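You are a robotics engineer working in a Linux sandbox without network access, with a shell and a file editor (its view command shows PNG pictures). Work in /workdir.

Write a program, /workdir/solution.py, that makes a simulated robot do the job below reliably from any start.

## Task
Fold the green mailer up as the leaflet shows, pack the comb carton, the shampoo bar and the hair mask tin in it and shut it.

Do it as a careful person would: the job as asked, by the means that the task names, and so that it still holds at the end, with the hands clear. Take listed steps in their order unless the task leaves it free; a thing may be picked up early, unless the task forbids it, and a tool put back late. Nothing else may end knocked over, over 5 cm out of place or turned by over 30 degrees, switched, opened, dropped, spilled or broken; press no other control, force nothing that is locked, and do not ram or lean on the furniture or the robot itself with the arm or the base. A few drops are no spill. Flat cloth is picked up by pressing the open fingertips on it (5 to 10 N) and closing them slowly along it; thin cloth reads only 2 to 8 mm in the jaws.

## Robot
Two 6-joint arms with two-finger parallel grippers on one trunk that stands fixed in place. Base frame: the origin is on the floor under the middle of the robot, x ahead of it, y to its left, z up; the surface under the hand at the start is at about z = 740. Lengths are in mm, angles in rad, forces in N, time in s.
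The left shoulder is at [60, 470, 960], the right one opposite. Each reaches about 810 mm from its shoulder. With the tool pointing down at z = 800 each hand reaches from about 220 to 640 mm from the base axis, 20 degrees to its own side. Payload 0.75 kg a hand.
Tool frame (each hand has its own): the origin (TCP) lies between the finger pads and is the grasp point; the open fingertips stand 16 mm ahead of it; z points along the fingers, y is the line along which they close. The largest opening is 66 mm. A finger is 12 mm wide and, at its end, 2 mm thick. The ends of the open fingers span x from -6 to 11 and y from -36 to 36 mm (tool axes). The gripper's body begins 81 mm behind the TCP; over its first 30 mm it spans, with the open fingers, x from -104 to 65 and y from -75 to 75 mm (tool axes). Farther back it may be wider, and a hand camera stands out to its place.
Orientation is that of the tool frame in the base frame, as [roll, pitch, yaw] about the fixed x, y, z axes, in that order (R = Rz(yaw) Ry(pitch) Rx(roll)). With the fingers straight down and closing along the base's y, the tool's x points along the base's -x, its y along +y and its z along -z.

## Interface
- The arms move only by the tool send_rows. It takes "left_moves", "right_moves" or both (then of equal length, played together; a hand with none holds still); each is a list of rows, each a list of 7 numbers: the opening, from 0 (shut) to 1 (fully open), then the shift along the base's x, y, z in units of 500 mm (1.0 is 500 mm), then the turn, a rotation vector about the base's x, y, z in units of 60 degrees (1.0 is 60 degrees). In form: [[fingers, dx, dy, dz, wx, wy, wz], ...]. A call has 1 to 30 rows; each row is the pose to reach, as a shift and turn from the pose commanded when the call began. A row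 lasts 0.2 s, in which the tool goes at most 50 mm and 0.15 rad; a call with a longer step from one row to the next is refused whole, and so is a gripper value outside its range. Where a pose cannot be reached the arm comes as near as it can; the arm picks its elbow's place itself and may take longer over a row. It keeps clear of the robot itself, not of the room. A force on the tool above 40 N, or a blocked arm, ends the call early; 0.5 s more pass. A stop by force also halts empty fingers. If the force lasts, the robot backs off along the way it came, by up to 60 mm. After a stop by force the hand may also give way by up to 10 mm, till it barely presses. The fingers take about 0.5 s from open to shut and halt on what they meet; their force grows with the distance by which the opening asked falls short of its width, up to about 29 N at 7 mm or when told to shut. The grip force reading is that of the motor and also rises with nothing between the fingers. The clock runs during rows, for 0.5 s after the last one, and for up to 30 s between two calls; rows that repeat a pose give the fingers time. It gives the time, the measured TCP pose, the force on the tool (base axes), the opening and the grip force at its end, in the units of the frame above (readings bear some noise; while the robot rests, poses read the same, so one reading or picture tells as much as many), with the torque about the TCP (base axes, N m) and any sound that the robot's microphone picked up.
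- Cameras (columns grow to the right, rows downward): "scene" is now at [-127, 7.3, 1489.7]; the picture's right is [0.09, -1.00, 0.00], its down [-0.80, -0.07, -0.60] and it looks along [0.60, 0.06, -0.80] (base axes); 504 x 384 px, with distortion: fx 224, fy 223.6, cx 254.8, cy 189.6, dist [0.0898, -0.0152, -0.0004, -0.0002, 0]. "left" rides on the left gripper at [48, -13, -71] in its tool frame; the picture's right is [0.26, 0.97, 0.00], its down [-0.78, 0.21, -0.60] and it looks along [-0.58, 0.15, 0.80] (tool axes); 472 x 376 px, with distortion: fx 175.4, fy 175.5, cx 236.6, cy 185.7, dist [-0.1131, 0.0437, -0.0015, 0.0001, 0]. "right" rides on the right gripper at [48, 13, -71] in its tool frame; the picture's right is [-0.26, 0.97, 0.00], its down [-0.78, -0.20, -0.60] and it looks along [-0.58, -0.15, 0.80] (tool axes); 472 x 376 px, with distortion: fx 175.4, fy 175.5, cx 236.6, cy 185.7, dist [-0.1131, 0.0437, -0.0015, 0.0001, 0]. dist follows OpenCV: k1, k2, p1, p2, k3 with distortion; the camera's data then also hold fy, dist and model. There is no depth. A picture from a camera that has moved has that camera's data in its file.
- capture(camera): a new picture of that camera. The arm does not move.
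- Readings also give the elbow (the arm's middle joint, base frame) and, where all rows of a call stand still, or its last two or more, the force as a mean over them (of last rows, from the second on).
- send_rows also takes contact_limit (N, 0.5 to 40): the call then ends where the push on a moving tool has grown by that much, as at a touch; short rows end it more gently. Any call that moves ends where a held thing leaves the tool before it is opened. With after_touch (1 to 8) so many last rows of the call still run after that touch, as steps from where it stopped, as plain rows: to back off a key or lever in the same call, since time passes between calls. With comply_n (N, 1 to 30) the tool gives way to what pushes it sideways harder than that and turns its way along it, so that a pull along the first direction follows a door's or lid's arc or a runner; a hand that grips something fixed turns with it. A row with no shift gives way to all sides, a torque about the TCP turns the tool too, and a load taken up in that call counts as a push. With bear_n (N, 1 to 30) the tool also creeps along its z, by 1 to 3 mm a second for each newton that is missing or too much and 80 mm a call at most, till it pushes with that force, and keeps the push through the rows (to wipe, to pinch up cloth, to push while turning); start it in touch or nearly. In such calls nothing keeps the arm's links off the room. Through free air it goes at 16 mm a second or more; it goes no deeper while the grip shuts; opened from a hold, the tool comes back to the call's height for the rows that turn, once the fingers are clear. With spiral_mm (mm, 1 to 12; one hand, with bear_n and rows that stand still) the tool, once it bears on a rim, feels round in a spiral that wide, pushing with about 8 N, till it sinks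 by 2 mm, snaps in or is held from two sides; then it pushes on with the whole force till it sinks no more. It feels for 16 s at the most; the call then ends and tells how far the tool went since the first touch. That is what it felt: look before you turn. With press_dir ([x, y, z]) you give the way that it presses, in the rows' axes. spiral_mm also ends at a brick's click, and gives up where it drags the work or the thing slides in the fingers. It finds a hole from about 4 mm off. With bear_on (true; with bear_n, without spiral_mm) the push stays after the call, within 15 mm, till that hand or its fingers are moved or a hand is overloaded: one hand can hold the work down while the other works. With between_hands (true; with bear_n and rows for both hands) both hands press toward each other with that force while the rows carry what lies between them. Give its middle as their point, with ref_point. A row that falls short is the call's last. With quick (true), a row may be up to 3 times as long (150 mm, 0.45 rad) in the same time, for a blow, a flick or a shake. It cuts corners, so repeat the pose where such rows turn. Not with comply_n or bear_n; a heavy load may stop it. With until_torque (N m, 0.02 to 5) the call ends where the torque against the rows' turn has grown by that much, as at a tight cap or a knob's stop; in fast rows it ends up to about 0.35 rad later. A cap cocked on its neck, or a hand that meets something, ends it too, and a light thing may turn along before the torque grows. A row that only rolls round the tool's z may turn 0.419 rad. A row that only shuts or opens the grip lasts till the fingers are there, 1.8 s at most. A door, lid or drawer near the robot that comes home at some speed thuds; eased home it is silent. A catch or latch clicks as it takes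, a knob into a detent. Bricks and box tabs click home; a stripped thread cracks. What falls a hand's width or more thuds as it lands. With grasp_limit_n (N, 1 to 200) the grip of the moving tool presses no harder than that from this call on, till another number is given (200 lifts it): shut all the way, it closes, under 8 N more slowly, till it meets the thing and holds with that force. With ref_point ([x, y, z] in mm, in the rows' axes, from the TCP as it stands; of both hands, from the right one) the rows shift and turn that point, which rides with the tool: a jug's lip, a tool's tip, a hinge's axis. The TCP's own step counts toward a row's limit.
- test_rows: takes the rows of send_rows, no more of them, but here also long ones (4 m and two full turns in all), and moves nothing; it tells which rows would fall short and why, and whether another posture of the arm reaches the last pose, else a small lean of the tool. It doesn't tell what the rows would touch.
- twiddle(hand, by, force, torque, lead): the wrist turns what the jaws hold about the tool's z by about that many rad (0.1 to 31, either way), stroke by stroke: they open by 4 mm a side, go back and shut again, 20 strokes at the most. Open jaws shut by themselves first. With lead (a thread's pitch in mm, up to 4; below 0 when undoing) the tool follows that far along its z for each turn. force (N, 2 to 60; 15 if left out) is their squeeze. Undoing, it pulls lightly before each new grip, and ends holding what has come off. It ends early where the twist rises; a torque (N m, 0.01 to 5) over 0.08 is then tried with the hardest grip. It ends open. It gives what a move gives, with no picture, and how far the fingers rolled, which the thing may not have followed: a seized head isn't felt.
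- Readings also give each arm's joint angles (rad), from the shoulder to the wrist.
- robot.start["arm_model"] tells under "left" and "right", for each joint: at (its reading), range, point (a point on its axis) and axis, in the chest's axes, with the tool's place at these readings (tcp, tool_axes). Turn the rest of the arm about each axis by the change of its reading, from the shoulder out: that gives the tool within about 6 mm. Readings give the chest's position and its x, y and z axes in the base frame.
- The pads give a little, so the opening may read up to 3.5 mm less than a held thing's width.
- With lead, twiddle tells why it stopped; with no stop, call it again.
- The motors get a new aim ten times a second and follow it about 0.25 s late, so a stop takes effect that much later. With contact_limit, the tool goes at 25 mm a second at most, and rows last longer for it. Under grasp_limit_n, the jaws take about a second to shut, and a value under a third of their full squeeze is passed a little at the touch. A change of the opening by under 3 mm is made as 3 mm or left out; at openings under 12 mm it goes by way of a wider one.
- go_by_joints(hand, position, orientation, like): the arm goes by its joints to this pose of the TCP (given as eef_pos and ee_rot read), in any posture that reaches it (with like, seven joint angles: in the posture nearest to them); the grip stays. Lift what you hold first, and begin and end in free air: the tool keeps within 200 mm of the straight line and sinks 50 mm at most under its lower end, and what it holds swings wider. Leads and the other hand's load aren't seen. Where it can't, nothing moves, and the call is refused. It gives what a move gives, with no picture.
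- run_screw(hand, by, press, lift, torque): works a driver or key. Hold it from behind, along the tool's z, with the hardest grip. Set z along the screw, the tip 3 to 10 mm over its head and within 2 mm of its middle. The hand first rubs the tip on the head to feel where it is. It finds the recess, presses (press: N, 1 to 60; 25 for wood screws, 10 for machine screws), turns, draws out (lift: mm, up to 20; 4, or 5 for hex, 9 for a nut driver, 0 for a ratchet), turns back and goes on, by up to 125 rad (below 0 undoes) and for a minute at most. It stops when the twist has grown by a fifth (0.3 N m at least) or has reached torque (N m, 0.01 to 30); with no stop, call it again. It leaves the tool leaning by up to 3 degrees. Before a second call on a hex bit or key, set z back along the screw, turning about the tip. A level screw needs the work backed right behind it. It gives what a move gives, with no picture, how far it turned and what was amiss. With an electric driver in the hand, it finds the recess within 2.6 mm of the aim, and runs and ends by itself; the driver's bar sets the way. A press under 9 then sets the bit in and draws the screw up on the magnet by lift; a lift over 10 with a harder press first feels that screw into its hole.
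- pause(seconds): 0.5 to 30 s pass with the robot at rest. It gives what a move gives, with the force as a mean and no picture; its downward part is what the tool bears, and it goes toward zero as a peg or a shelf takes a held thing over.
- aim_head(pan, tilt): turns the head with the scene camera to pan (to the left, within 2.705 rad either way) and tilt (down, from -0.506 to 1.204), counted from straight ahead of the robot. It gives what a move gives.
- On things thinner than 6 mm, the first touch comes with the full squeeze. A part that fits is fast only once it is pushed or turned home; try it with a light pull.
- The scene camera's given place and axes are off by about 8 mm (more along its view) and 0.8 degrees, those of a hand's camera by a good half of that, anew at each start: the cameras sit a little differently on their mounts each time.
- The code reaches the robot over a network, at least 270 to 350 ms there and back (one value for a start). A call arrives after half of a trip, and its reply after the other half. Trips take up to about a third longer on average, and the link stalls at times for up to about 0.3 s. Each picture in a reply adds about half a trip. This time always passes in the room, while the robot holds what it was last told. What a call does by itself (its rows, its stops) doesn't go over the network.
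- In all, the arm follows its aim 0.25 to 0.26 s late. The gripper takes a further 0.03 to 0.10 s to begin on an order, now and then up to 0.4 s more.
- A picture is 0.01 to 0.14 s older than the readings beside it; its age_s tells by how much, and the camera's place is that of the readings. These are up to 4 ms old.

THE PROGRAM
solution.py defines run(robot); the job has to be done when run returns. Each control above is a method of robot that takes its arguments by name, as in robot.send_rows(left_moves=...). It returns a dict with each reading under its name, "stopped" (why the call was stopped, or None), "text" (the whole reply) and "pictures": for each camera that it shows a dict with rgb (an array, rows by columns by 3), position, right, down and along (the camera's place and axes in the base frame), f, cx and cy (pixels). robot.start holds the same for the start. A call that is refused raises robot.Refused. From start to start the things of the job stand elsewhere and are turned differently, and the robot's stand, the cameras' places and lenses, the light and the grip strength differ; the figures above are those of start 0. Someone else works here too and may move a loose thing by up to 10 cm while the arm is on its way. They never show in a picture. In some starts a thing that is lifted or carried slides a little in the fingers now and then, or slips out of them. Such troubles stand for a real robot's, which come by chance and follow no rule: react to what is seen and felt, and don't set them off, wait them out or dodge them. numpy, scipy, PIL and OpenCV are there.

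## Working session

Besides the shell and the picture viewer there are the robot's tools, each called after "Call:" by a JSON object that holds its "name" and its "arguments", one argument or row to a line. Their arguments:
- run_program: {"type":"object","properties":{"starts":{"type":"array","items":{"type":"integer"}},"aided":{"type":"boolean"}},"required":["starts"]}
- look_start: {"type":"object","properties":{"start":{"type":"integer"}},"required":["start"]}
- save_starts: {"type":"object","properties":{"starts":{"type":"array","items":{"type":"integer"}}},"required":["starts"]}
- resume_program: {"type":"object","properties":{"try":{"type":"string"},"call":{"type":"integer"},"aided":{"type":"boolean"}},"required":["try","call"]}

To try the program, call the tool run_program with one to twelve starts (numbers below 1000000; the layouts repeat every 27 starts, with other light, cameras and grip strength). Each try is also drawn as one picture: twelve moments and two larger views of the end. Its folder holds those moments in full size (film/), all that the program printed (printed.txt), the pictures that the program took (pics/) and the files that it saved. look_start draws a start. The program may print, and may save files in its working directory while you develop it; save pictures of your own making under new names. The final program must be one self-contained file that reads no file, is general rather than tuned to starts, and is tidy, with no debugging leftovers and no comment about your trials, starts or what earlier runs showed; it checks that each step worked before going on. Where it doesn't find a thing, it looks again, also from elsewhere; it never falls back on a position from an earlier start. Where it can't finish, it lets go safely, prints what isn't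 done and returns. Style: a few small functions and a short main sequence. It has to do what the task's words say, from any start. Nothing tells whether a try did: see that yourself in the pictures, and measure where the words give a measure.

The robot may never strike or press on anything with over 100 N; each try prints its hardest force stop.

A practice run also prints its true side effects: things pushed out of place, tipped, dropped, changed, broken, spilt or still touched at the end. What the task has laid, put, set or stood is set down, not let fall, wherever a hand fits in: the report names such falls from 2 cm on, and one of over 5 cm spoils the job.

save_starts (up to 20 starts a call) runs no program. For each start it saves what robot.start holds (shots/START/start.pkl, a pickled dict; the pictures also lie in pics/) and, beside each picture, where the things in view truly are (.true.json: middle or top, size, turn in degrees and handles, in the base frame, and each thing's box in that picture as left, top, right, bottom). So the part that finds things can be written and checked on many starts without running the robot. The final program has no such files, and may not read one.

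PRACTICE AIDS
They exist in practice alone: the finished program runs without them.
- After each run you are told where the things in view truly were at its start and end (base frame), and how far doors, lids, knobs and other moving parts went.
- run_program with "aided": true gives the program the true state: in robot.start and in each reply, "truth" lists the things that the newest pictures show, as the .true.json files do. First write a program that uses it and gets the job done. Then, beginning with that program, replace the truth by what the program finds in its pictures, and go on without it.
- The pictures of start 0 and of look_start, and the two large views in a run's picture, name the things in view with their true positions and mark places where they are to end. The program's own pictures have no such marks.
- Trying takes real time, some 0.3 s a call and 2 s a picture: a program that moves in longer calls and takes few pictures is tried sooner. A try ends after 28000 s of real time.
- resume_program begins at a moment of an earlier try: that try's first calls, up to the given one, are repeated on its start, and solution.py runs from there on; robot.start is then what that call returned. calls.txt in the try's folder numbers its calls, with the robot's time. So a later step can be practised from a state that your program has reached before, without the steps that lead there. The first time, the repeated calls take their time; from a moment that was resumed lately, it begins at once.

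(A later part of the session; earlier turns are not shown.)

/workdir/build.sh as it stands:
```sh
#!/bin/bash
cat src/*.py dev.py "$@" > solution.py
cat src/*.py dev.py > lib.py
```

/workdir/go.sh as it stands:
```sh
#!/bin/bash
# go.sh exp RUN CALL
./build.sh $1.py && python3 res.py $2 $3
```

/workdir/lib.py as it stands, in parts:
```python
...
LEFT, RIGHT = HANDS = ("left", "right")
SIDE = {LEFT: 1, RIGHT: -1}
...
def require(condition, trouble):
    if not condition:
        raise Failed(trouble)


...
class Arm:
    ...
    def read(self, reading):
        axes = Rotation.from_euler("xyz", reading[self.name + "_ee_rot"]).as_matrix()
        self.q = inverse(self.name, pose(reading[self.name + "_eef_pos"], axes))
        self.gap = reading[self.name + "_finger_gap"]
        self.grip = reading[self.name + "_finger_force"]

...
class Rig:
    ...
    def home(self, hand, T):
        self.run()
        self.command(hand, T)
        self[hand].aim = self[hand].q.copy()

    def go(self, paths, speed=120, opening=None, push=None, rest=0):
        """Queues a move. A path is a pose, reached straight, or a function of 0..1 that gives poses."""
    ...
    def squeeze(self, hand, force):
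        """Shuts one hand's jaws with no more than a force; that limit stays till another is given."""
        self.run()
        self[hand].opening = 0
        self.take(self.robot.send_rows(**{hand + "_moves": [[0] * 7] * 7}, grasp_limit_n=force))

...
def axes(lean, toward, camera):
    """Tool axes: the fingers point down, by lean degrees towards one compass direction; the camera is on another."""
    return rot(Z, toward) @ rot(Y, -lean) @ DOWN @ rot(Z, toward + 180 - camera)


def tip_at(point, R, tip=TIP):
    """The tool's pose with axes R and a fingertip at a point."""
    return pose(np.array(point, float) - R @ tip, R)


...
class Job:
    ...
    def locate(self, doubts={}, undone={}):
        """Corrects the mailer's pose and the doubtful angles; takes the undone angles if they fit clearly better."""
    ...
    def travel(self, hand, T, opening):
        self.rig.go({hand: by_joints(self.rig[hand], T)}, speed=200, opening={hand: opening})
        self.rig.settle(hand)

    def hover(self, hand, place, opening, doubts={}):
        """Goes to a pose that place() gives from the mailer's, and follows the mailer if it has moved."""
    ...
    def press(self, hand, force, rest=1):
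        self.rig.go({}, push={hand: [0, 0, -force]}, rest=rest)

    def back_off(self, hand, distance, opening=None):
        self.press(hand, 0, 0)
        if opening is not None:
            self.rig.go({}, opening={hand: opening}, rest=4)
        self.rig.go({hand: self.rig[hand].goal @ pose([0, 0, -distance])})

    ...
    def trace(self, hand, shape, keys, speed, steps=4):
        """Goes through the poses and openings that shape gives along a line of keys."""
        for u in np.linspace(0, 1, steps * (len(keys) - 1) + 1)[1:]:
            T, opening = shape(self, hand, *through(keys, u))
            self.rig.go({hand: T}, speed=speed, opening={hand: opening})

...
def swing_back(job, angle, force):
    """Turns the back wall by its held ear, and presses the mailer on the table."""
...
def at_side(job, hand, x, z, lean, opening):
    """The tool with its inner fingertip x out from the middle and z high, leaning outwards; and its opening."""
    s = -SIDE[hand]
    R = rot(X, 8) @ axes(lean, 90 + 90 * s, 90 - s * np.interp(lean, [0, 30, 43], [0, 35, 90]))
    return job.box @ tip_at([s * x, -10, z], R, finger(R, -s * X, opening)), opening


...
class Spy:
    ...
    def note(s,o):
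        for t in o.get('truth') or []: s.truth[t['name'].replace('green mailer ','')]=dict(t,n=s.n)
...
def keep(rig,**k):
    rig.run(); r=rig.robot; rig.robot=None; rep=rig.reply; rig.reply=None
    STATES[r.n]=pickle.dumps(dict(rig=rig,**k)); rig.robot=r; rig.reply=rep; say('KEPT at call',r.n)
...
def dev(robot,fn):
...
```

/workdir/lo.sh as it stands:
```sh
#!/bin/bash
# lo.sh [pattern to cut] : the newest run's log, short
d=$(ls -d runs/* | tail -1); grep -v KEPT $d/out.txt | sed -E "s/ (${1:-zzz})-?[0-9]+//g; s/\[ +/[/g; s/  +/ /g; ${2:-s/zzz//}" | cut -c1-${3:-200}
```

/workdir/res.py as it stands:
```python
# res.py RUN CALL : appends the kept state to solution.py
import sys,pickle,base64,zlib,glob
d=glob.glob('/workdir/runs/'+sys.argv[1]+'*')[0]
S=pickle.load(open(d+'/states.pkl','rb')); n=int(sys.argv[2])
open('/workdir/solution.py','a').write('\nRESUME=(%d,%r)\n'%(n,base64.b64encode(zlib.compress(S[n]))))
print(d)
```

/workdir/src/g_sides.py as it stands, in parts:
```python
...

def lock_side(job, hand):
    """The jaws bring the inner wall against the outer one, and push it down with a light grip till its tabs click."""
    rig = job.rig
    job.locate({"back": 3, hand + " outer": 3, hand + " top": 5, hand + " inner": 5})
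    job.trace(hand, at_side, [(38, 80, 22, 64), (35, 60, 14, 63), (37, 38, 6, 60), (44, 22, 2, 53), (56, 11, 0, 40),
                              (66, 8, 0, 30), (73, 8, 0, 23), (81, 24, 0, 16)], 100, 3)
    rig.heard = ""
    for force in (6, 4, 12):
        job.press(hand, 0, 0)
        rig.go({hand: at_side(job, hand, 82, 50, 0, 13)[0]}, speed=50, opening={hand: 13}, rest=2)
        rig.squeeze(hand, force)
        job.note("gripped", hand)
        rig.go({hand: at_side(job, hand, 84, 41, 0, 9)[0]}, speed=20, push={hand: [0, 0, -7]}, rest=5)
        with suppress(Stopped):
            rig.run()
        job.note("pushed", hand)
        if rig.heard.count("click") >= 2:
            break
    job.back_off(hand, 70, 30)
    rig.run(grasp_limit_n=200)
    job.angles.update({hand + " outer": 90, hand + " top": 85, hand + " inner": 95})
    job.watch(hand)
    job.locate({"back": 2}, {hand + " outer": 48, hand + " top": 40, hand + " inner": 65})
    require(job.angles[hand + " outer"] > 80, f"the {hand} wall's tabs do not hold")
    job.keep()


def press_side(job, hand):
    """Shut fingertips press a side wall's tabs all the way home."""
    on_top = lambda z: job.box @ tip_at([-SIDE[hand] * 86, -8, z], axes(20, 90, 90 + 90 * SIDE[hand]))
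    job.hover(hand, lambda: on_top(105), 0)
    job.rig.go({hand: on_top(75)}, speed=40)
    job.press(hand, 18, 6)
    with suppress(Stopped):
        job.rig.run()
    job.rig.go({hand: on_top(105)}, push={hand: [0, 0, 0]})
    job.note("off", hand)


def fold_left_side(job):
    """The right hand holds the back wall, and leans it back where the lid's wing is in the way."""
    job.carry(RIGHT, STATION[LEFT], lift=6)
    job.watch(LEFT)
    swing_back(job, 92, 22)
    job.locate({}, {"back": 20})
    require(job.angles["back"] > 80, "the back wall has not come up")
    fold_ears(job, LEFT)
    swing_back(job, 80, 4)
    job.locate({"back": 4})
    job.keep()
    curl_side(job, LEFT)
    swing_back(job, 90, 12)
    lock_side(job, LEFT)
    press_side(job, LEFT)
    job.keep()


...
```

Call:
{"name": "run_program", "arguments": {
  "starts": [116,119,120,121],
  "aided": true
}}

```text
start 116: the program ran to its end; ended at 518 s after 202 calls; force stops 1, the hardest at 44 N; side effects: order box right back ear is still touched; order box left inner is still touched; picture: runs/074_start116/film.png
truly, at the start (base frame, mm): green mailer middle [353.0, -99.0, 741.0], turned -116.0 degrees; comb carton middle [586.0, 181.0, 748.0], turned -138.0 degrees; green mailer inside top [357.0, -101.0, 743.0], turned -116.0 degrees; shampoo bar middle [316.0, 224.0, 750.0], turned 36.0 degrees; hair mask tin middle [472.0, 226.0, 749.0], turned 7.0 degrees; green mailer left inner wall middle [445.0, 85.0, 741.0], turned to 0.0 degrees (shut 90.0, open 0.0); green mailer front wall middle [269.0, -57.0, 741.0], turned to 0.0 degrees (shut 90.0, open 0.0); green mailer left outer wall middle [411.0, 16.0, 741.0], turned to -0.0 degrees (shut 90.0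, open 0.0); green mailer back wall middle [438.0, -141.0, 741.0], turned to -0.0 degrees (shut 90.0, open 0.0); green mailer left front ear middle [322.0, 46.0, 741.0], turned to -0.0 degrees (shut 90.0, open 0.0); green mailer left wall top middle [428.0, 51.0, 741.0], turned to 0.0 degrees (shut 90.0, open 0.0); green mailer left back ear middle [488.0, -36.0, 741.0], turned to 0.0 degrees (shut 90.0, open 0.0); green mailer right outer wall middle [296.0, -215.0, 741.0], turned to -0.0 degrees (shut 90.0, open 0.0); green mailer right front ear middle [218.0, -162.0, 741.0], turned to -0.0 degrees (shut 90.0, open 0.0); green mailer right back ear middle [385.0, -245.0, 741.0], turned to 0.0 degrees (shut 90.0, open 0.0); green mailer right wall top middle [278.0, -249.0, 741.0], turned to 0.0 degrees (shut 90.0, open 0.0)
truly, at the end (base frame, mm): green mailer middle [391.0, -71.0, 742.0], turned -120.0 degrees; comb carton middle [353.0, -774.0, 748.0], turned 81.0 degrees; green mailer inside top [394.0, -73.0, 743.0], turned -120.0 degrees; shampoo bar middle [351.0, -646.0, 750.0], turned -120.0 degrees; green mailer right back ear middle [373.0, -164.0, 775.0], turned to 90.2 degrees (shut 90.0, open 0.0); green mailer left inner wall middle [444.0, 23.0, 811.0], turned to 79.0 degrees (shut 90.0, open 0.0); green mailer right outer wall middle [327.0, -183.0, 742.0], turned to 0.3 degrees (shut 90.0, open 0.0); green mailer left front ear middle [406.0, 25.0, 777.0], turned to 88.3 degrees (shut 90.0, open 0.0); green mailer left wall top middle [461.0, 52.0, 798.0], turned to 36.3 degrees (shut 90.0, open 0.0); green mailer left outer wall middle [449.0, 31.0, 768.0], turned to 48.1 degrees (shut 90.0, open 0.0); green mailer left back ear middle [463.0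, -8.0, 775.0], turned to 88.1 degrees (shut 90.0, open 0.0); green mailer right wall top middle [307.0, -216.0, 742.0], turned to 0.0 degrees (shut 90.0, open 0.0); green mailer left lid wing middle [494.0, -5.0, 870.0], turned to -1.5 degrees (shut 90.0, open 0.0); green mailer right front ear middle [270.0, -131.0, 775.0], turned to -32.6 degrees (shut 90.0, open 0.0); green mailer back wall middle [441.0, -99.0, 777.0], turned to 91.9 degrees (shut 90.0, open 0.0); green mailer front wall middle [338.0, -41.0, 777.0], turned to 87.6 degrees (shut 90.0, open 0.0)
truly, parts that move: green mailer left inner wall turns from 90 (shut) to 0 (open) degrees: 0 at the start, 0 to 120.4 on the way, 79 at the end; green mailer front wall turns from 90 (shut) to 0 (open) degrees: 0 at the start, 0 to 158.5 on the way, 87.6 at the end; green mailer left outer wall turns from 90 (shut) to 0 (open) degrees: -0 at the start, -0 to 90.4 on the way, 48.1 at the end; green mailer back wall turns from 90 (shut) to 0 (open) degrees: -0 at the start, -0.6 to 92.3 on the way, 91.9 at the end; green mailer left front ear turns from 90 (shut) to 0 (open) degrees: -0 at the start, -68.2 to 157.9 on the way, 88.3 at the end; green mailer left wall top turns from 90 (shut) to 0 (open) degrees: 0 at the start, 0 to 64.9 on the way, 36.3 at the end; green mailer left back ear turns from 90 (shut) to 0 (open) degrees: 0 at the start, 0 to 152.4 on the way, 88.1 at the end; green mailer right outer wall turns from 90 (shut) to 0 (open) degrees: -0 at the start, -0.1 to 1.9 on the way, 0.3 at the end

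start 119: the program ran to its end; ended at 933 s after 355 calls; force stops 0; side effects: none; picture: runs/074_start119/film.png
truly, at the start (base frame, mm): green mailer middle [388.0, -116.0, 741.0], turned -119.0 degrees; comb carton middle [605.0, 161.0, 748.0], turned -67.0 degrees; green mailer inside top [391.0, -118.0, 743.0], turned -119.0 degrees; shampoo bar middle [366.0, 146.0, 750.0], turned -83.0 degrees; hair mask tin middle [496.0, 172.0, 749.0], turned 87.0 degrees; green mailer left front ear middle [362.0, 30.0, 741.0], turned to -0.0 degrees (shut 90.0, open 0.0); green mailer left inner wall middle [487.0, 64.0, 741.0], turned to 0.0 degrees (shut 90.0, open 0.0); green mailer left wall top middle [468.0, 31.0, 741.0], turned to 0.0 degrees (shut 90.0, open 0.0); green mailer left outer wall middle [450.0, -3.0, 741.0], turned to -0.0 degrees (shut 90.0, open 0.0); green mailer front wall middle [305.0, -71.0, 741.0], turned to 0.0 degrees (shut 90.0, open 0.0); green mailer right front ear middle [250.0, -174.0, 741.0], turned to -0.0 degrees (shut 90.0, open 0.0); green mailer right outer wall middle [326.0, -230.0, 741.0], turned to -0.0 degrees (shut 90.0, open 0.0); green mailer left back ear middle [525.0, -59.0, 741.0], turned to 0.0 degrees (shut 90.0, open 0.0); green mailer right wall top middle [307.0, -264.0, 741.0], turned to 0.0 degrees (shut 90.0, open 0.0); green mailer back wall middle [471.0, -162.0, 741.0], turned to -0.0 degrees (shut 90.0, open 0.0); green mailer right inner wall middle [289.0, -297.0, 741.0], turned to 0.0 degrees (shut 90.0, open 0.0)
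truly, at the end (base frame, mm): green mailer right wall top middle [438.0, -109.0, 813.0], turned to 89.2 degrees (shut 90.0, open 0.0); green mailer right outer wall middle [438.0, -112.0, 777.0], turned to 89.6 degrees (shut 90.0, open 0.0); green mailer right inner wall middle [438.0, -105.0, 778.0], turned to 90.2 degrees (shut 90.0, open 0.0); green mailer left wall top middle [427.0, 71.0, 813.0], turned to 84.3 degrees (shut 90.0, open 0.0); green mailer left outer wall middle [427.0, 75.0, 777.0], turned to 89.6 degrees (shut 90.0, open 0.0); green mailer left inner wall middle [428.0, 68.0, 778.0], turned to 95.1 degrees (shut 90.0, open 0.0); green mailer lid middle [433.0, -19.0, 810.0], turned to 91.2 degrees (shut 90.0, open 0.0); green mailer front wall middle [373.0, -22.0, 777.0], turned to 89.3 degrees (shut 90.0, open 0.0)
truly, parts that move: green mailer left front ear turns from 90 (shut) to 0 (open) degrees: -0 at the start, -71.6 to 154.4 on the way, 89.5 at the end; green mailer left inner wall turns from 90 (shut) to 0 (open) degrees: 0 at the start, 0 to 109.9 on the way, 95.1 at the end; green mailer left wall top turns from 90 (shut) to 0 (open) degrees: 0 at the start, 0 to 86.4 on the way, 84.3 at the end; green mailer left outer wall turns from 90 (shut) to 0 (open) degrees: -0 at the start, -0 to 90.4 on the way, 89.6 at the end; green mailer front wall turns from 90 (shut) to 0 (open) degrees: 0 at the start, -0.1 to 159.4 on the way, 89.3 at the end; green mailer right front ear turns from 90 (shut) to 0 (open) degrees: -0 at the start, -71.6 to 151.5 on the way, 89.5 at the end; green mailer right outer wall turns from 90 (shut) to 0 (open) degrees: -0 at the start, -0.6 to 90.3 on the way, 89.6 at the end; green mailer left back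 ear turns from 90 (shut) to 0 (open) degrees: 0 at the start, 0 to 162.3 on the way, 89.5 at the end

start 120: the program ran to its end; ended at 930 s after 348 calls; force stops 0; side effects: none; picture: runs/074_start120/film.png
truly, at the start (base frame, mm): green mailer middle [357.0, -157.0, 741.0], turned -117.0 degrees; comb carton middle [441.0, 167.0, 748.0], turned -130.0 degrees; green mailer inside top [361.0, -158.0, 743.0], turned -117.0 degrees; shampoo bar middle [594.0, 53.0, 750.0], turned -111.0 degrees; hair mask tin middle [321.0, 94.0, 749.0], turned -115.0 degrees; green mailer back wall middle [442.0, -200.0, 741.0], turned to -0.0 degrees (shut 90.0, open 0.0); green mailer right outer wall middle [298.0, -271.0, 741.0], turned to -0.0 degrees (shut 90.0, open 0.0); green mailer right back ear middle [387.0, -303.0, 741.0], turned to 0.0 degrees (shut 90.0, open 0.0); green mailer front wall middle [274.0, -114.0, 741.0], turned to 0.0 degrees (shut 90.0, open 0.0); green mailer left outer wall middle [416.0, -42.0, 741.0], turned to -0.0 degrees (shut 90.0, open 0.0); green mailer left back ear middle [493.0, -96.0, 741.0], turned to 0.0 degrees (shut 90.0, open 0.0); green mailer right wall top middle [281.0, -306.0, 741.0], turned to 0.0 degrees (shut 90.0, open 0.0); green mailer right front ear middle [221.0, -218.0, 741.0], turned to -0.0 degrees (shut 90.0, open 0.0); green mailer lid middle [524.0, -242.0, 741.0], turned to -0.0 degrees (shut 90.0, open 0.0); green mailer left front ear middle [328.0, -11.0, 741.0], turned to -0.0 degrees (shut 90.0, open 0.0); green mailer left wall top middle [434.0, -7.0, 741.0], turned to 0.0 degrees (shut 90.0, open 0.0)
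truly, at the end (base frame, mm): green mailer right wall top middle [443.0, -116.0, 813.0], turned to 89.4 degrees (shut 90.0, open 0.0); green mailer right outer wall middle [443.0, -119.0, 777.0], turned to 89.6 degrees (shut 90.0, open 0.0); green mailer right inner wall middle [442.0, -112.0, 778.0], turned to 90.0 degrees (shut 90.0, open 0.0); green mailer left wall top middle [418.0, 63.0, 813.0], turned to 90.1 degrees (shut 90.0, open 0.0); green mailer left outer wall middle [417.0, 66.0, 777.0], turned to 89.6 degrees (shut 90.0, open 0.0); green mailer front wall middle [371.0, -34.0, 777.0], turned to 89.3 degrees (shut 90.0, open 0.0); green mailer lid middle [431.0, -26.0, 810.0], turned to 91.2 degrees (shut 90.0, open 0.0)
truly, parts that move: green mailer back wall turns from 90 (shut) to 0 (open) degrees: -0 at the start, -0.5 to 92.3 on the way, 91.1 at the end; green mailer right outer wall turns from 90 (shut) to 0 (open) degrees: -0 at the start, -0.3 to 90.3 on the way, 89.6 at the end; green mailer right back ear turns from 90 (shut) to 0 (open) degrees: 0 at the start, 0 to 160.8 on the way, 89.5 at the end; green mailer front wall turns from 90 (shut) to 0 (open) degrees: 0 at the start, 0 to 159.6 on the way, 89.3 at the end; green mailer left outer wall turns from 90 (shut) to 0 (open) degrees: -0 at the start, -0 to 90.4 on the way, 89.6 at the end; green mailer left back ear turns from 90 (shut) to 0 (open) degrees: 0 at the start, 0 to 161.5 on the way, 89.5 at the end; green mailer right wall top turns from 90 (shut) to 0 (open) degrees: 0 at the start, 0 to 90.6 on the way, 89.4 at the end; green mailer right front ear turns from 90 (shut) to 0 (open) degrees: -0 at the start, -72.2 to 150.4 on the way, 89.5 at the end

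start 121: the program ran to its end; ended at 919 s after 353 calls; force stops 0; side effects: none; picture: runs/074_start121/film.png
truly, at the start (base frame, mm): green mailer middle [299.0, -200.0, 741.0], turned -109.0 degrees; comb carton middle [544.0, -54.0, 748.0], turned 172.0 degrees; green mailer inside top [303.0, -201.0, 743.0], turned -109.0 degrees; shampoo bar middle [401.0, 115.0, 750.0], turned -41.0 degrees; hair mask tin middle [527.0, 161.0, 749.0], turned -67.0 degrees; green mailer back wall middle [389.0, -230.0, 741.0], turned to -0.0 degrees (shut 90.0, open 0.0); green mailer lid middle [477.0, -260.0, 741.0], turned to -0.0 degrees (shut 90.0, open 0.0); green mailer right back ear middle [351.0, -340.0, 741.0], turned to 0.0 degrees (shut 90.0, open 0.0); green mailer left back ear middle [425.0, -119.0, 741.0], turned to 0.0 degrees (shut 90.0, open 0.0); green mailer right lid wing middle [442.0, -362.0, 741.0], turned to 0.0 degrees (shut 90.0, open 0.0); green mailer left lid wing middle [512.0, -157.0, 741.0], turned to 0.0 degrees (shut 90.0, open 0.0); green mailer right outer wall middle [258.0, -322.0, 741.0], turned to -0.0 degrees (shut 90.0, open 0.0); green mailer left outer wall middle [341.0, -78.0, 741.0], turned to -0.0 degrees (shut 90.0, open 0.0); green mailer left inner wall middle [365.0, -4.0, 741.0], turned to 0.0 degrees (shut 90.0, open 0.0); green mailer tuck flap middle [562.0, -288.0, 741.0], turned to -0.0 degrees (shut 90.0, open 0.0); green mailer right wall top middle [246.0, -359.0, 741.0], turned to 0.0 degrees (shut 90.0, open 0.0)
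truly, at the end (base frame, mm): green mailer right wall top middle [443.0, -123.0, 813.0], turned to 89.9 degrees (shut 90.0, open 0.0); green mailer right outer wall middle [443.0, -126.0, 777.0], turned to 89.6 degrees (shut 90.0, open 0.0); green mailer right inner wall middle [443.0, -119.0, 778.0], turned to 89.5 degrees (shut 90.0, open 0.0); green mailer left wall top middle [431.0, 57.0, 812.0], turned to 90.9 degrees (shut 90.0, open 0.0); green mailer left outer wall middle [430.0, 60.0, 777.0], turned to 89.6 degrees (shut 90.0, open 0.0); green mailer lid middle [437.0, -33.0, 810.0], turned to 91.2 degrees (shut 90.0, open 0.0); green mailer front wall middle [378.0, -37.0, 777.0], turned to 89.3 degrees (shut 90.0, open 0.0)
truly, parts that move: green mailer back wall turns from 90 (shut) to 0 (open) degrees: -0 at the start, -0.5 to 92.3 on the way, 91.1 at the end; green mailer lid turns from 90 (shut) to 0 (open) degrees: -0 at the start, -1.4 to 91.2 on the way, 91.2 at the end; green mailer right back ear turns from 90 (shut) to 0 (open) degrees: 0 at the start, 0 to 160.4 on the way, 89.5 at the end; green mailer left back ear turns from 90 (shut) to 0 (open) degrees: 0 at the start, 0 to 166.5 on the way, 89.5 at the end; green mailer right lid wing turns from 90 (shut) to 0 (open) degrees: 0 at the start, -1.5 to 172 on the way, 99.3 at the end; green mailer left lid wing turns from 90 (shut) to 0 (open) degrees: 0 at the start, -1.3 to 172 on the way, 98.8 at the end; green mailer right outer wall turns from 90 (shut) to 0 (open) degrees: -0 at the start, -0.3 to 90.3 on the way, 89.6 at the end; green mailer left outer wall turns from 90 (shut) to 0 (open) degrees: -0 at the start, -0 to 90.4 on the way, 89.6 at the end
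```

```bash
cd /workdir && python3 an.py
```

```text
074_start116 peeled50:49 A-.11 over:158 back92:92/88 A-.30 ear165:152/85 A+.00 done:84/-32 outer:77/_/83 g9/2 pushed:64/_ g9/2 F12/8 g9/2 pushed:61/_ g9/2 F10/10 g8/2 pushed:60/_ g8/2 F20/8 A+.03 {196 mv0 fit0.38 err1} off:39/_ 
  EXC stopped in row 7 (left hand): the force on the tool passed its limit at 44 N (the readings [('fold_right_side', 1229), ('pinch', 918), ('run', 309), ('send', 342)] kept ['163', '168', '190', '199'] [201] ['stops so far: 1, the hardest at 44 N', 'stopped in row 7 (left hand): the force on the tool passed its limit at 44 N (the readings are from af
074_start119 
  [86] comb carton NOT SEEN peeled50:49 A-.14 over:159 back92:92/90 A-.20 ear165:162/86 A-.10 done:84/-36 outer:77/1/83 {182 mv14 fit0.74 err2} g9/2 pushed:80/_ g9/2 F10/8 A-.09 off:86/_ ear165:89/160 A-.01 done:89/85 outer:90/85/_ g8/9 pushed:86/80 g8/9 F2/12 A-.05 off:85/89 in:3.0 in:19.0 in:39.0 tuck:63 comb[-2 -8 11] t0 sham[-1 -4 29] t0 hair[-2 0 48] t0 g9/8 free:-1/99 g8/9 free:99/98 lid66124:72/102 A-.10 end:91/_/89/98/98 kept ['256', '306', '341', '345']
074_start120 peeled50:50 A-.11 over:159 back92:92/90 A-.22 ear165:161/89 A-.06 done:85/-36 outer:80/_/81 g9/2 pushed:80/_ g9/2 F10/8 A-.04 off:90/_ ear165:89/160 A-.04 done:89/84 outer:90/86/_ g8/9 pushed:91/80 g8/9 F3/17 A-.15 off:90/89 {254 mv16 fit0.51 err6} over:90 in:3.0 in:19.0 in:39.0 tuck:62 comb[1 -7 11] t0 sham[0 0 29] t0 hair[0 1 48] t0 g8/8 free:_/98 g8/8 free:99/98 lid66124:73/103 A-.08 end:91/_/89/98/98 kept ['245', '297', '332', '336']
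074_start121 peeled50:50 A-.16 over:160 back92:92/91 A-.23 ear165:166/88 A-.04 done:84/_ outer:84/_/83 {162 mv14 fit0.73 err1} g9/2 pushed:79/_ g9/2 F16/9 A-.09 {177 mv0 fit0.49 err0} off:90/_ ear165:89/160 A+.00 done:89/85 outer:90/88/_ g9/11 pushed:91/71 g8/9 F2/3 g8/9 pushed:91/79 g8/9 F2/16 A-.12 off:90/90 {250 mv14 fit0.54 err2} in:None in:3.0 in:39.0 tuck:64 comb[0 -5 11] t0 sham[0 2 29] t0 hair[-1 3 48] t0 g8/8 free:-1/99 g8/8 free:99/99 lid66124:74/101 {351 mv13 fit0.73 err6} A-.09 end:91/_/89/98/99 kept ['241', '302', '337', '341']
```

```bash
cd /workdir && grep -v KEPT runs/074_start116/out.txt | tail -15 | sed -E 's/\[ +/[/g; s/  +/ /g; s/ (rfe|lw|rw)-?[0-9]+//g' | cut -c1-230; grep -E '^   \[1[6-9][0-9]+\] \[' runs/074_start116/printed.txt | cut -c1-160; grep -hE 'gripped|pushed' runs/074_start1{19,20,21}/out.txt | sed -E 's/\[ +/[/g; s/  +/ /g; s/ (lfe|lbe|rbe|rfe|lw|rw)-?[0-9]+//g' | cut -c1-200
```

```text
[157 428s] ear 162 box[396, -61, 742] -124 t0 | F85 B52 lfe157 lbe83 rbe83 | l [-50 -47 53] e[3 2 1] F[-10 10 1] g2 | r [92 29 31] e[-2 -4 -1] F[2 3 -1] g2
[160 436s] done box[394, -63, 742] -123 t0 | F89 B52 lfe84 lbe83 rbe85 | l [-93 -19 94] e[0 -1 -2] F[-2 2 -8] g14 | r [93 30 31] e[-1 -2 -1] F[2 2 -1] g2
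 [163] moved [1.6 0.1 -0.7] fit0.53 err[-0.8 -0.1 0.8] B 80(82)
[167 455s] outer box[384, -68, 742] -117 t1 | B83 lfe88 lbe87 rbe92 LO77 LT8 LI2 | l [-98 -11 52] e[-3 -1 -3] F[-1 4 4] g0 | r [93 22 13] e[2 0 -2] F[-5 -8 9] g2
 [171] moved [10.7 -10.2 8.2] fit0.71 err[0.6 0.2 0. ] B 90(91) LO 90(90) LT 62(64) LI 13(11)
[174 472s] gripped box[385, -67, 745] -117 t2 | F87 B91 lfe89 lbe89 rbe92 LO90 LT64 LI115 RO1 Ltab86.4/5.5 | l [-89 -11 48] e[-1 -1 -2] F[2 -4 -10] g9 | r [85 19 8] e[1 1 0] F[-1 -1 11] g2
[176 475s] pushed box[384, -67, 741] -117 t0 | F87 B91 lfe89 lbe89 rbe91 LO90 LT64 LI115 Ltab86.4/5.5 | l [-90 -12 40] e[-1 -1 -1] F[3 -4 12] g9 | r [85 19 8] e[1 1 -1] F[1 -1 8] g2
[179 480s] gripped box[385, -67, 743] -117 t1 | F87 B91 lfe90 lbe90 rbe91 LO90 LT61 LI118 RO1 Ltab86.4/5.8 | l [-90 -10 47] e[-1 0 -3] F[5 -7 -8] g9 | r [85 19 8] e[1 1 -1] F[0 -1 11] g2
[181 483s] pushed box[384, -67, 741] -116 t0 | F87 B91 lfe90 lbe90 rbe92 LO90 LT61 LI118 Ltab86.5/5.8 | l [-90 -12 39] e[-2 -2 -2] F[5 -6 10] g9 | r [85 19 8] e[1 1 -1] F[1 -1 10] g2
[184 487s] gripped box[385, -67, 744] -117 t2 | F87 B91 lfe89 lbe89 rbe92 LO90 LT59 LI120 RO1 Ltab86.5/6.0 | l [-89 -11 51] e[-1 -1 1] F[11 -15 -7] g8 | r [85 19 8] e[1 1 -1] F[0 -2 9] g2
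[186 490s] pushed box[384, -67, 741] -116 t0 | F87 B91 lfe90 lbe90 rbe92 LO90 LT60 LI119 Ltab86.5/5.9 | l [-90 -13 45] e[-2 -3 4] F[-6 8 20] g8 | r [85 19 7] e[1 1 -1] F[0 -1 8] g2
 [190] moved [-3. 0.2 -0.7] fit0.52 err[-0.7 -1. 0.3] B 90(91) LO 90(?) LT 85(39) LI 95(72) ALT +0.03 LO49 LT42 LI72
 [196] moved [0.2 0.2 -0.1] fit0.38 err[-0.4 -0.8 0.3]
[199 509s] off box[384, -67, 741] -116 t0 | B91 lfe86 lbe88 rbe92 LO49 LT39 LI72 lid-1 | l [-85 -8 104] e[1 0 -1] F[0 1 -8] g0 | r [88 20 7] e[1 1 -1] F[0 0 8] g2
EXC stopped in row 7 (left hand): the force on the tool passed its limit at 44 N (the readings [('fold_right_side', 1229), ('pinch', 918), ('run', 309), ('send', 342)]
[188 476s] gripped box[372, -63, 742] -113 t0 | B91 LO90 LT69 LI109 Ltab85.2/5.0 | l [-90 -9 51] e[-1 1 1] F[3 -5 0] g9 | r [83 21 7] e[1 1 -1] F[3 3 9] g2
[190 479s] pushed box[372, -63, 741] -113 t0 | F88 B91 LO89 LT80 LI99 Ltab86.3/3.7 | l [-91 -10 40] e[-2 0 -1] F[-2 4 10] g9 | r [83 21 7] e[2 1 -1] F[2 2 8] g2
[242 606s] gripped box[388, 24, 743] -78 t1 | F90 LO90 LT86 LI94 RO90 RT69 RI110 Ltab86.5/3.0 Rtab86.4/4.9 | l [-88 -15 22] e[-1 -1 0] F[1 -2 4] g8 | r [90 -9 52] e[2 1 2] F[2 1 -1] g9
[244 609s] pushed box[387, 24, 741] -78 t0 | F90 LO89 LT86 LI94 RO89 RT80 RI100 Ltab86.5/3.0 Rtab86.5/3.7 | l [-88 -15 22] e[-1 -1 0] F[1 -3 2] g8 | r [91 -10 43] e[2 0 2] F[4 3 12] g9
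[177 470s] gripped box[367, -63, 743] -112 t1 | B89 LO90 LT78 LI101 RO1 Ltab86.4/3.8 | l [-92 -8 51] e[-4 2 1] F[4 -4 -1] g9 | r [83 19 9] e[0 -1 1] F[-2 -3 7] g2
[179 473s] pushed box[366, -63, 741] -112 t0 | F88 B89 LO89 LT80 LI99 Ltab86.5/3.7 | l [-93 -11 37] e[-5 0 -4] F[2 0 10] g9 | r [83 19 9] e[0 -1 1] F[1 0 8] g2
[231 598s] gripped box[388, 24, 742] -77 t0 | F90 LO90 LT91 LI89 RO90 RT69 RI110 Ltab86.5/2.4 Rtab86.4/5.0 | l [-88 -10 21] e[-2 1 -1] F[5 -4 3] g8 | r [90 -9 52] e[2 1 2] F[3 2 -1] g9
[233 601s] pushed box[387, 24, 741] -77 t0 | F90 LO89 LT91 LI89 RO90 RT80 RI100 Ltab86.5/2.4 Rtab86.5/3.7 | l [-88 -10 21] e[-2 1 -1] F[4 -4 3] g8 | r [90 -8 44] e[2 2 3] F[1 0 17] g9
[168 439s] gripped box[370, -68, 742] -113 t0 | B91 LO90 LT79 LI100 Ltab86.5/3.7 | l [-91 -8 52] e[-2 2 2] F[12 -16 0] g9 | r [86 21 8] e[1 0 0] F[-1 -2 9] g2
[170 442s] pushed box[370, -68, 741] -113 t0 | B91 LO90 LT79 LI100 Ltab86.3/3.7 | l [-91 -8 46] e[-2 2 5] F[1 2 16] g9 | r [86 21 8] e[2 0 0] F[0 -2 9] g2
[222 567s] gripped box[387, 15, 753] -79 t7 | F90 LO90 LT93 LI87 RO89 RT69 RI109 Ltab86.5/2.1 Rtab84.5/5.0 | l [-89 -12 21] e[0 -1 -1] F[4 -4 2] g9 | r [92 -12 41] e[3 -2 -9] F[3 3 -8] g11
[224 570s] pushed box[385, 16, 747] -79 t3 | F90 LO90 LT91 LI88 RO89 RT71 RI108 Ltab86.5/2.2 Rtab86.5/4.8 | l [-89 -13 21] e[0 -1 -1] F[2 -4 2] g8 | r [93 -15 29] e[4 -5 -12] F[2 2 3] g9
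[227 575s] gripped box[387, 18, 745] -78 t2 | F90 LO90 LT91 LI88 RO90 RT69 RI110 Ltab86.5/2.3 Rtab86.4/5.0 | l [-90 -12 21] e[-1 -1 -1] F[0 1 2] g8 | r [91 -10 50] e[2 0 0] F[1 -3 -3] g9
[229 578s] pushed box[386, 18, 742] -79 t0 | F90 LO89 LT91 LI88 RO90 RT79 RI100 Ltab86.5/2.3 Rtab86.5/3.7 | l [-90 -12 21] e[-1 -1 -1] F[0 -1 2] g8 | r [91 -11 42] e[3 -1 1] F[1 1 16] g9
```

```bash
cd /workdir && cat > e52.py <<'E'
def main(rig,j):
    hand=LEFT; job=j
    swing_back(j,90,12)
    job.locate({"back": 3, hand + " outer": 3, hand + " top": 5, hand + " inner": 5})
    job.trace(hand, at_side, [(38, 80, 22, 64), (35, 60, 14, 63), (37, 38, 6, 60), (44, 22, 2, 53), (56, 11, 0, 40),
                              (66, 8, 0, 30), (73, 8, 0, 23), (81, 24, 0, 16)], 100, 3)
    for force in (4,4):
        job.press(hand, 0, 0)
        rig.go({hand: at_side(job, hand, 82, 52, 0, 13)[0]}, speed=50, opening={hand: 13}, rest=2)
        rig.squeeze(hand, force)
        job.note("gripped %.0f"%rig[hand].grip, hand)
        for z in (40,30,22):
            rig.go({hand: at_side(j, hand, 84, z, 0, 9)[0]}, speed=25, push={hand: [0, 0, -5]})
            j.note('z%d %.0f'%(z,rig[hand].grip),LEFT)
        if 'click' in rig.heard: break
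def run(robot): dev(robot,main)
E
./go.sh e52 074_start116 168
```

```text
/workdir/runs/074_start116
```

Call:
{"name": "resume_program", "arguments": {
  "try": "runs/074_start116",
  "call": 168,
  "aided": true
}}

```text
start 116: the program ran to its end; ended at 491 s after 21 calls; force stops 0; side effects: order box right back ear is still touched; order box left side is still touched; order box left inner is still touched; picture: runs/075_start116/film.png
truly, at the start (base frame, mm): green mailer middle [353.0, -99.0, 741.0], turned -116.0 degrees; comb carton middle [586.0, 181.0, 748.0], turned -138.0 degrees; green mailer inside top [357.0, -101.0, 743.0], turned -116.0 degrees; shampoo bar middle [316.0, 224.0, 750.0], turned 36.0 degrees; hair mask tin middle [472.0, 226.0, 749.0], turned 7.0 degrees; green mailer left inner wall middle [445.0, 85.0, 741.0], turned to 0.0 degrees (shut 90.0, open 0.0); green mailer front wall middle [269.0, -57.0, 741.0], turned to 0.0 degrees (shut 90.0, open 0.0); green mailer left outer wall middle [411.0, 16.0, 741.0], turned to -0.0 degrees (shut 90.0, open 0.0); green mailer back wall middle [438.0, -141.0, 741.0], turned to -0.0 degrees (shut 90.0, open 0.0); green mailer left front ear middle [322.0, 46.0, 741.0], turned to -0.0 degrees (shut 90.0, open 0.0); green mailer left wall top middle [428.0, 51.0, 741.0], turned to 0.0 degrees (shut 90.0, open 0.0); green mailer left back ear middle [488.0, -36.0, 741.0], turned to 0.0 degrees (shut 90.0, open 0.0); green mailer right outer wall middle [296.0, -215.0, 741.0], turned to -0.0 degrees (shut 90.0, open 0.0); green mailer right front ear middle [218.0, -162.0, 741.0], turned to -0.0 degrees (shut 90.0, open 0.0); green mailer right back ear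 middle [385.0, -245.0, 741.0], turned to 0.0 degrees (shut 90.0, open 0.0); green mailer right wall top middle [278.0, -249.0, 741.0], turned to 0.0 degrees (shut 90.0, open 0.0)
truly, at the end (base frame, mm): green mailer middle [383.0, -67.0, 741.0], turned -116.0 degrees; comb carton middle [353.0, -774.0, 748.0], turned 81.0 degrees; green mailer inside top [387.0, -68.0, 743.0], turned -116.0 degrees; shampoo bar middle [351.0, -646.0, 750.0], turned -120.0 degrees; green mailer left front ear middle [393.0, 29.0, 777.0], turned to 89.9 degrees (shut 90.0, open 0.0); green mailer left inner wall middle [422.0, 11.0, 781.0], turned to 117.6 degrees (shut 90.0, open 0.0); green mailer left outer wall middle [424.0, 17.0, 777.0], turned to 90.3 degrees (shut 90.0, open 0.0); green mailer right back ear middle [373.0, -160.0, 775.0], turned to 92.2 degrees (shut 90.0, open 0.0); green mailer left wall top middle [423.0, 14.0, 814.0], turned to 62.1 degrees (shut 90.0, open 0.0); green mailer right outer wall middle [326.0, -182.0, 742.0], turned to 0.6 degrees (shut 90.0, open 0.0); green mailer left back ear middle [452.0, 0.0, 775.0], turned to 89.9 degrees (shut 90.0, open 0.0); green mailer right wall top middle [309.0, -217.0, 742.0], turned to 0.0 degrees (shut 90.0, open 0.0); green mailer right front ear middle [267.0, -134.0, 775.0], turned to -32.6 degrees (shut 90.0, open 0.0); green mailer front wall middle [329.0, -40.0, 777.0], turned to 87.6 degrees (shut 90.0, open 0.0); green mailer back wall middle [436.0, -92.0, 777.0], turned to 91.2 degrees (shut 90.0, open 0.0); green mailer right lid wing middle [387.0, -189.0, 870.0], turned to 0.7 degrees (shut 90.0, open 0.0)
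truly, parts that move: green mailer left inner wall turns from 90 (shut) to 0 (open) degrees: 0 at the start, 0 to 119.2 on the way, 117.6 at the end; green mailer front wall turns from 90 (shut) to 0 (open) degrees: 0 at the start, 0 to 158.5 on the way, 87.6 at the end; green mailer left outer wall turns from 90 (shut) to 0 (open) degrees: -0 at the start, -0 to 90.3 on the way, 90.3 at the end; green mailer back wall turns from 90 (shut) to 0 (open) degrees: -0 at the start, -0.6 to 92.3 on the way, 91.2 at the end; green mailer left front ear turns from 90 (shut) to 0 (open) degrees: -0 at the start, -68.2 to 157.9 on the way, 89.9 at the end; green mailer left wall top turns from 90 (shut) to 0 (open) degrees: 0 at the start, 0 to 65.2 on the way, 62.1 at the end; green mailer left back ear turns from 90 (shut) to 0 (open) degrees: 0 at the start, 0 to 152.4 on the way, 89.9 at the end; green mailer right outer wall turns from 90 (shut) to 0 (open) degrees: -0 at the start, -0.1 to 1.8 on the way, 0.6 at the end
```

```bash
cd /workdir && ./lo.sh 'lfe|rfe|lbe|lw|rw' 's/\| r .*//'; grep heard $(ls -d runs/* | tail -1)/printed.txt
```

```text
 [171] moved [10.6 -10.3 8.2] fit0.71 err[0.5 0.2 -0. ] B 90(91) LO 90(90) LT 62(64) LI 13(11)
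[174 473s] gripped 5 box[385, -67, 744] -117 t1 | F87 B91 rbe91 LO90 LT63 LI116 RO1 Ltab86.5/5.6 | l [-90 -10 52] e[-1 0 0] F[5 -8 -9] g9 
[176 475s] z40 5 box[385, -67, 741] -117 t0 | F87 B91 rbe91 LO90 LT63 LI116 Ltab86.5/5.6 | l [-90 -10 46] e[-2 0 6] F[-3 5 17] g8 
[178 477s] z30 16 box[385, -67, 741] -117 t0 | F87 B91 rbe91 LO90 LT63 LI116 Ltab86.5/5.6 | l [-90 -8 45] e[-2 2 15] F[-2 5 24] g8 
[180 479s] z22 16 box[385, -67, 741] -117 t0 | F87 B91 rbe91 LO90 LT63 LI115 Ltab86.4/5.5 | l [-90 -7 41] e[-2 3 19] F[-4 8 27] g9 
[183 485s] gripped 5 box[384, -67, 744] -117 t2 | F87 B91 rbe92 LO90 LT59 LI119 RO1 Ltab85.8/6.0 | l [-89 -11 50] e[0 -1 -2] F[7 -9 -1] g9 
[185 487s] z40 5 box[383, -67, 741] -116 t0 | F87 B91 rbe92 LO90 LT61 LI118 Ltab86.4/5.9 | l [-90 -12 40] e[-1 -2 0] F[-6 10 10] g9 
[187 489s] z30 5 box[383, -67, 741] -116 t0 | F87 B91 rbe92 LO90 LT61 LI118 Ltab86.3/5.8 | l [-90 -12 31] e[-1 -2 1] F[-6 8 11] g9 
[189 490s] z22 5 box[383, -67, 741] -116 t0 | F87 B91 rbe92 LO90 LT62 LI117 Ltab86.4/5.7 | l [-90 -12 23] e[-1 -2 1] F[-3 5 12] g9 
```

```bash
cd /workdir && cat > e52.py <<'E'
def main(rig,j):
    hand=LEFT; job=j
    swing_back(j,90,12)
    job.locate({"back": 3, hand + " outer": 3, hand + " top": 5, hand + " inner": 5})
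    keys=[(38,80,22,64),(58,82,18,42),(59,66,12,39),(62,54,6,35),(67,43,2,29),(73,32,0,23),(78,22,0,18)]
    for a,b in zip(keys,keys[1:]):
        job.trace(hand, at_side, [a,b], 60, 3)
        job.note(str(b),hand)
    rig.go({hand: at_side(job, hand, 82, 14, 0, 13)[0]}, speed=30, opening={hand: 13}, rest=2)
    job.note('13',hand)
    rig.squeeze(hand, 6)
    job.note("gripped %.0f"%rig[hand].grip, hand)
def run(robot): dev(robot,main)
E
./go.sh e52 074_start116 168
```

```text
/workdir/runs/074_start116
```

Call:
{"name": "resume_program", "arguments": {
  "try": "runs/074_start116",
  "call": 168,
  "aided": true
}}

```text
start 116: the program ran to its end; ended at 483 s after 21 calls; force stops 0; side effects: order box right back ear is still touched; order box left side is still touched; order box left inner is still touched; picture: runs/076_start116/film.png
truly, at the start (base frame, mm): green mailer middle [353.0, -99.0, 741.0], turned -116.0 degrees; comb carton middle [586.0, 181.0, 748.0], turned -138.0 degrees; green mailer inside top [357.0, -101.0, 743.0], turned -116.0 degrees; shampoo bar middle [316.0, 224.0, 750.0], turned 36.0 degrees; hair mask tin middle [472.0, 226.0, 749.0], turned 7.0 degrees; green mailer left inner wall middle [445.0, 85.0, 741.0], turned to 0.0 degrees (shut 90.0, open 0.0); green mailer front wall middle [269.0, -57.0, 741.0], turned to 0.0 degrees (shut 90.0, open 0.0); green mailer left outer wall middle [411.0, 16.0, 741.0], turned to -0.0 degrees (shut 90.0, open 0.0); green mailer back wall middle [438.0, -141.0, 741.0], turned to -0.0 degrees (shut 90.0, open 0.0); green mailer left front ear middle [322.0, 46.0, 741.0], turned to -0.0 degrees (shut 90.0, open 0.0); green mailer left wall top middle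 [428.0, 51.0, 741.0], turned to 0.0 degrees (shut 90.0, open 0.0); green mailer left back ear middle [488.0, -36.0, 741.0], turned to 0.0 degrees (shut 90.0, open 0.0); green mailer right outer wall middle [296.0, -215.0, 741.0], turned to -0.0 degrees (shut 90.0, open 0.0); green mailer right front ear middle [218.0, -162.0, 741.0], turned to -0.0 degrees (shut 90.0, open 0.0); green mailer right back ear middle [385.0, -245.0, 741.0], turned to 0.0 degrees (shut 90.0, open 0.0); green mailer right wall top middle [278.0, -249.0, 741.0], turned to 0.0 degrees (shut 90.0, open 0.0)
truly, at the end (base frame, mm): green mailer middle [380.0, -68.0, 741.0], turned -115.0 degrees; comb carton middle [353.0, -774.0, 748.0], turned 81.0 degrees; green mailer inside top [384.0, -70.0, 743.0], turned -115.0 degrees; shampoo bar middle [351.0, -646.0, 750.0], turned -120.0 degrees; green mailer left inner wall middle [412.0, 1.0, 779.0], turned to 66.9 degrees (shut 90.0, open 0.0); green mailer left outer wall middle [420.0, 17.0, 777.0], turned to 89.2 degrees (shut 90.0, open 0.0); green mailer right back ear middle [373.0, -161.0, 775.0], turned to 94.7 degrees (shut 90.0, open 0.0); green mailer left wall top middle [418.0, 14.0, 812.0], turned to 95.9 degrees (shut 90.0, open 0.0); green mailer left front ear middle [387.0, 28.0, 777.0], turned to 89.5 degrees (shut 90.0, open 0.0); green mailer right outer wall middle [327.0, -186.0, 742.0], turned to 0.3 degrees (shut 90.0, open 0.0); green mailer right wall top middle [311.0, -221.0, 742.0], turned to 0.0 degrees (shut 90.0, open 0.0); green mailer right front ear middle [266.0, -139.0, 775.0], turned to -32.6 degrees (shut 90.0, open 0.0); green mailer back wall middle [434.0, -93.0, 777.0], turned to 91.0 degrees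 (shut 90.0, open 0.0); green mailer front wall middle [325.0, -43.0, 777.0], turned to 87.6 degrees (shut 90.0, open 0.0); green mailer left lid wing middle [479.0, 6.0, 870.0], turned to -1.4 degrees (shut 90.0, open 0.0); green mailer right lid wing middle [388.0, -191.0, 870.0], turned to 0.7 degrees (shut 90.0, open 0.0)
truly, parts that move: green mailer left inner wall turns from 90 (shut) to 0 (open) degrees: 0 at the start, 0 to 66.9 on the way, 66.9 at the end; green mailer front wall turns from 90 (shut) to 0 (open) degrees: 0 at the start, 0 to 87.6 on the way, 87.6 at the end; green mailer left outer wall turns from 90 (shut) to 0 (open) degrees: -0 at the start, -0 to 90.3 on the way, 89.2 at the end; green mailer back wall turns from 90 (shut) to 0 (open) degrees: -0 at the start, -0 to 91.3 on the way, 91 at the end; green mailer left front ear turns from 90 (shut) to 0 (open) degrees: -0 at the start, -0 to 90 on the way, 89.5 at the end; green mailer left wall top turns from 90 (shut) to 0 (open) degrees: 0 at the start, 0 to 98.1 on the way, 95.9 at the end; green mailer left back ear turns from 90 (shut) to 0 (open) degrees: 0 at the start, 0 to 90 on the way, 89.5 at the end; green mailer right outer wall turns from 90 (shut) to 0 (open) degrees: -0 at the start, -0 to 0.6 on the way, 0.3 at the end
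```

```bash
cd /workdir && ./lo.sh 'lfe|rfe|lbe|lw|rw|rbe' 's/\| r .*//'; grep heard $(ls -d runs/* | tail -1)/printed.txt
```

```text
 [171] moved [10.6 -10.3 8.2] fit0.70 err[0.4 0.2 -0. ] B 90(91) LO 90(90) LT 62(64) LI 13(11)
[173 465s] (58, 82, 18, 42) box[379, -68, 741] -114 t0 | B91 LO90 LT62 LI8 | l [-76 -16 77] e[1 1 3] F[-2 2 -7] g42 
[175 467s] (59, 66, 12, 39) box[379, -68, 741] -114 t0 | B91 LO88 LT78 LI17 | l [-76 -13 67] e[1 1 6] F[-13 15 5] g39 
[177 469s] (62, 54, 6, 35) box[379, -68, 741] -114 t0 | B91 LO88 LT94 LI29 | l [-78 -11 55] e[1 1 3] F[-12 15 4] g35 
[179 471s] (67, 43, 2, 29) box[379, -68, 741] -114 t0 | B91 LO88 LT98 LI42 | l [-78 -10 49] e[3 1 6] F[-12 17 6] g29 
[183 476s] (73, 32, 0, 23) box[380, -68, 742] -114 t0 | F87 B91 LO89 LT98 LI62 | l [-81 -9 36] e[4 1 4] F[-8 10 5] g23 
[185 478s] (78, 22, 0, 18) box[380, -68, 742] -114 t0 | F87 B91 LO89 LT97 LI64 Ltab64.8/5.3 | l [-81 -8 34] e[5 1 12] F[4 -11 19] g21 
[187 480s] 13 box[380, -68, 741] -115 t0 | F87 B91 LO89 LT96 LI66 Ltab65.3/5.3 | l [-81 -7 34] e[7 3 20] F[-2 0 22] g20 
[189 483s] gripped 8 box[380, -68, 741] -115 t0 | F87 B91 LO89 LT95 LI66 Ltab65.4/5.3 | l [-82 -7 33] e[7 3 19] F[-7 5 19] g21 
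```

```bash
cd /workdir && python3 - <<'E'
s=open('src/g_sides.py').read()
a=s.index('def lock_side'); b=s.index('def fold_left_side')
s=s[:a]+'''def lock_side(job, hand):
    """The jaws bring the inner wall against the outer one, and push it down with a light grip till its tabs click."""
    rig = job.rig
    job.locate({"back": 3, hand + " outer": 3, hand + " top": 5, hand + " inner": 5})
    job.trace(hand, at_side, [(38, 80, 22, 64), (58, 82, 18, 42), (59, 66, 12, 39), (61, 57, 8, 36)], 60, 3)
    job.note("bent", hand)
    job.trace(hand, at_side, [(61, 57, 8, 36), (48, 42, 5, 49), (45, 23, 2, 52), (56, 11, 0, 40), (66, 8, 0, 30),
                              (73, 8, 0, 23), (81, 24, 0, 16)], 100, 3)
    job.note("closed", hand)
    rig.heard = ""
    for force in (6, 4, 12):
        job.press(hand, 0, 0)
        rig.go({hand: at_side(job, hand, 82, 50, 0, 13)[0]}, speed=50, opening={hand: 13}, rest=2)
        rig.squeeze(hand, force)
        job.note("gripped", hand)
        rig.go({hand: at_side(job, hand, 84, 34, 0, 9)[0]}, speed=20, push={hand: [0, 0, -6]}, rest=4)
        with suppress(Stopped):
            rig.run()
        job.note("pushed", hand)
        if rig.heard.count("click") >= 2:
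            break
    job.back_off(hand, 75, 30)
    rig.run(grasp_limit_n=200)
    job.angles.update({hand + " outer": 90, hand + " top": 85, hand + " inner": 95})
    job.travel(hand, on_side(job, hand, 105), 0)
    job.locate({"back": 2}, {hand + " outer": 48, hand + " top": 40, hand + " inner": 70})
    require(job.angles[hand + " outer"] > 80, f"the {hand} wall's tabs do not hold")
    job.keep()


def on_side(job, hand, z):
    return job.box @ tip_at([-SIDE[hand] * 86, -8, z], axes(20, 90, 90 + 90 * SIDE[hand]))


def press_side(job, hand):
    """Shut fingertips press a side wall's tabs all the way home."""
    job.hover(hand, lambda: on_side(job, hand, 105), 0)
    job.rig.go({hand: on_side(job, hand, 75)}, speed=40)
    job.press(hand, 18, 6)
    with suppress(Stopped):
        job.rig.run()
    job.rig.go({hand: on_side(job, hand, 105)}, push={hand: [0, 0, 0]})
    job.note("off", hand)


'''+s[b:]
open('src/g_sides.py','w').write(s)
E
cat > e52.py <<'E'
def main(rig,j):
    swing_back(j,90,12); lock_side(j,LEFT); press_side(j,LEFT)
def run(robot): dev(robot,main)
E
./go.sh e52 074_start116 168
```

```text
/workdir/runs/074_start116
```

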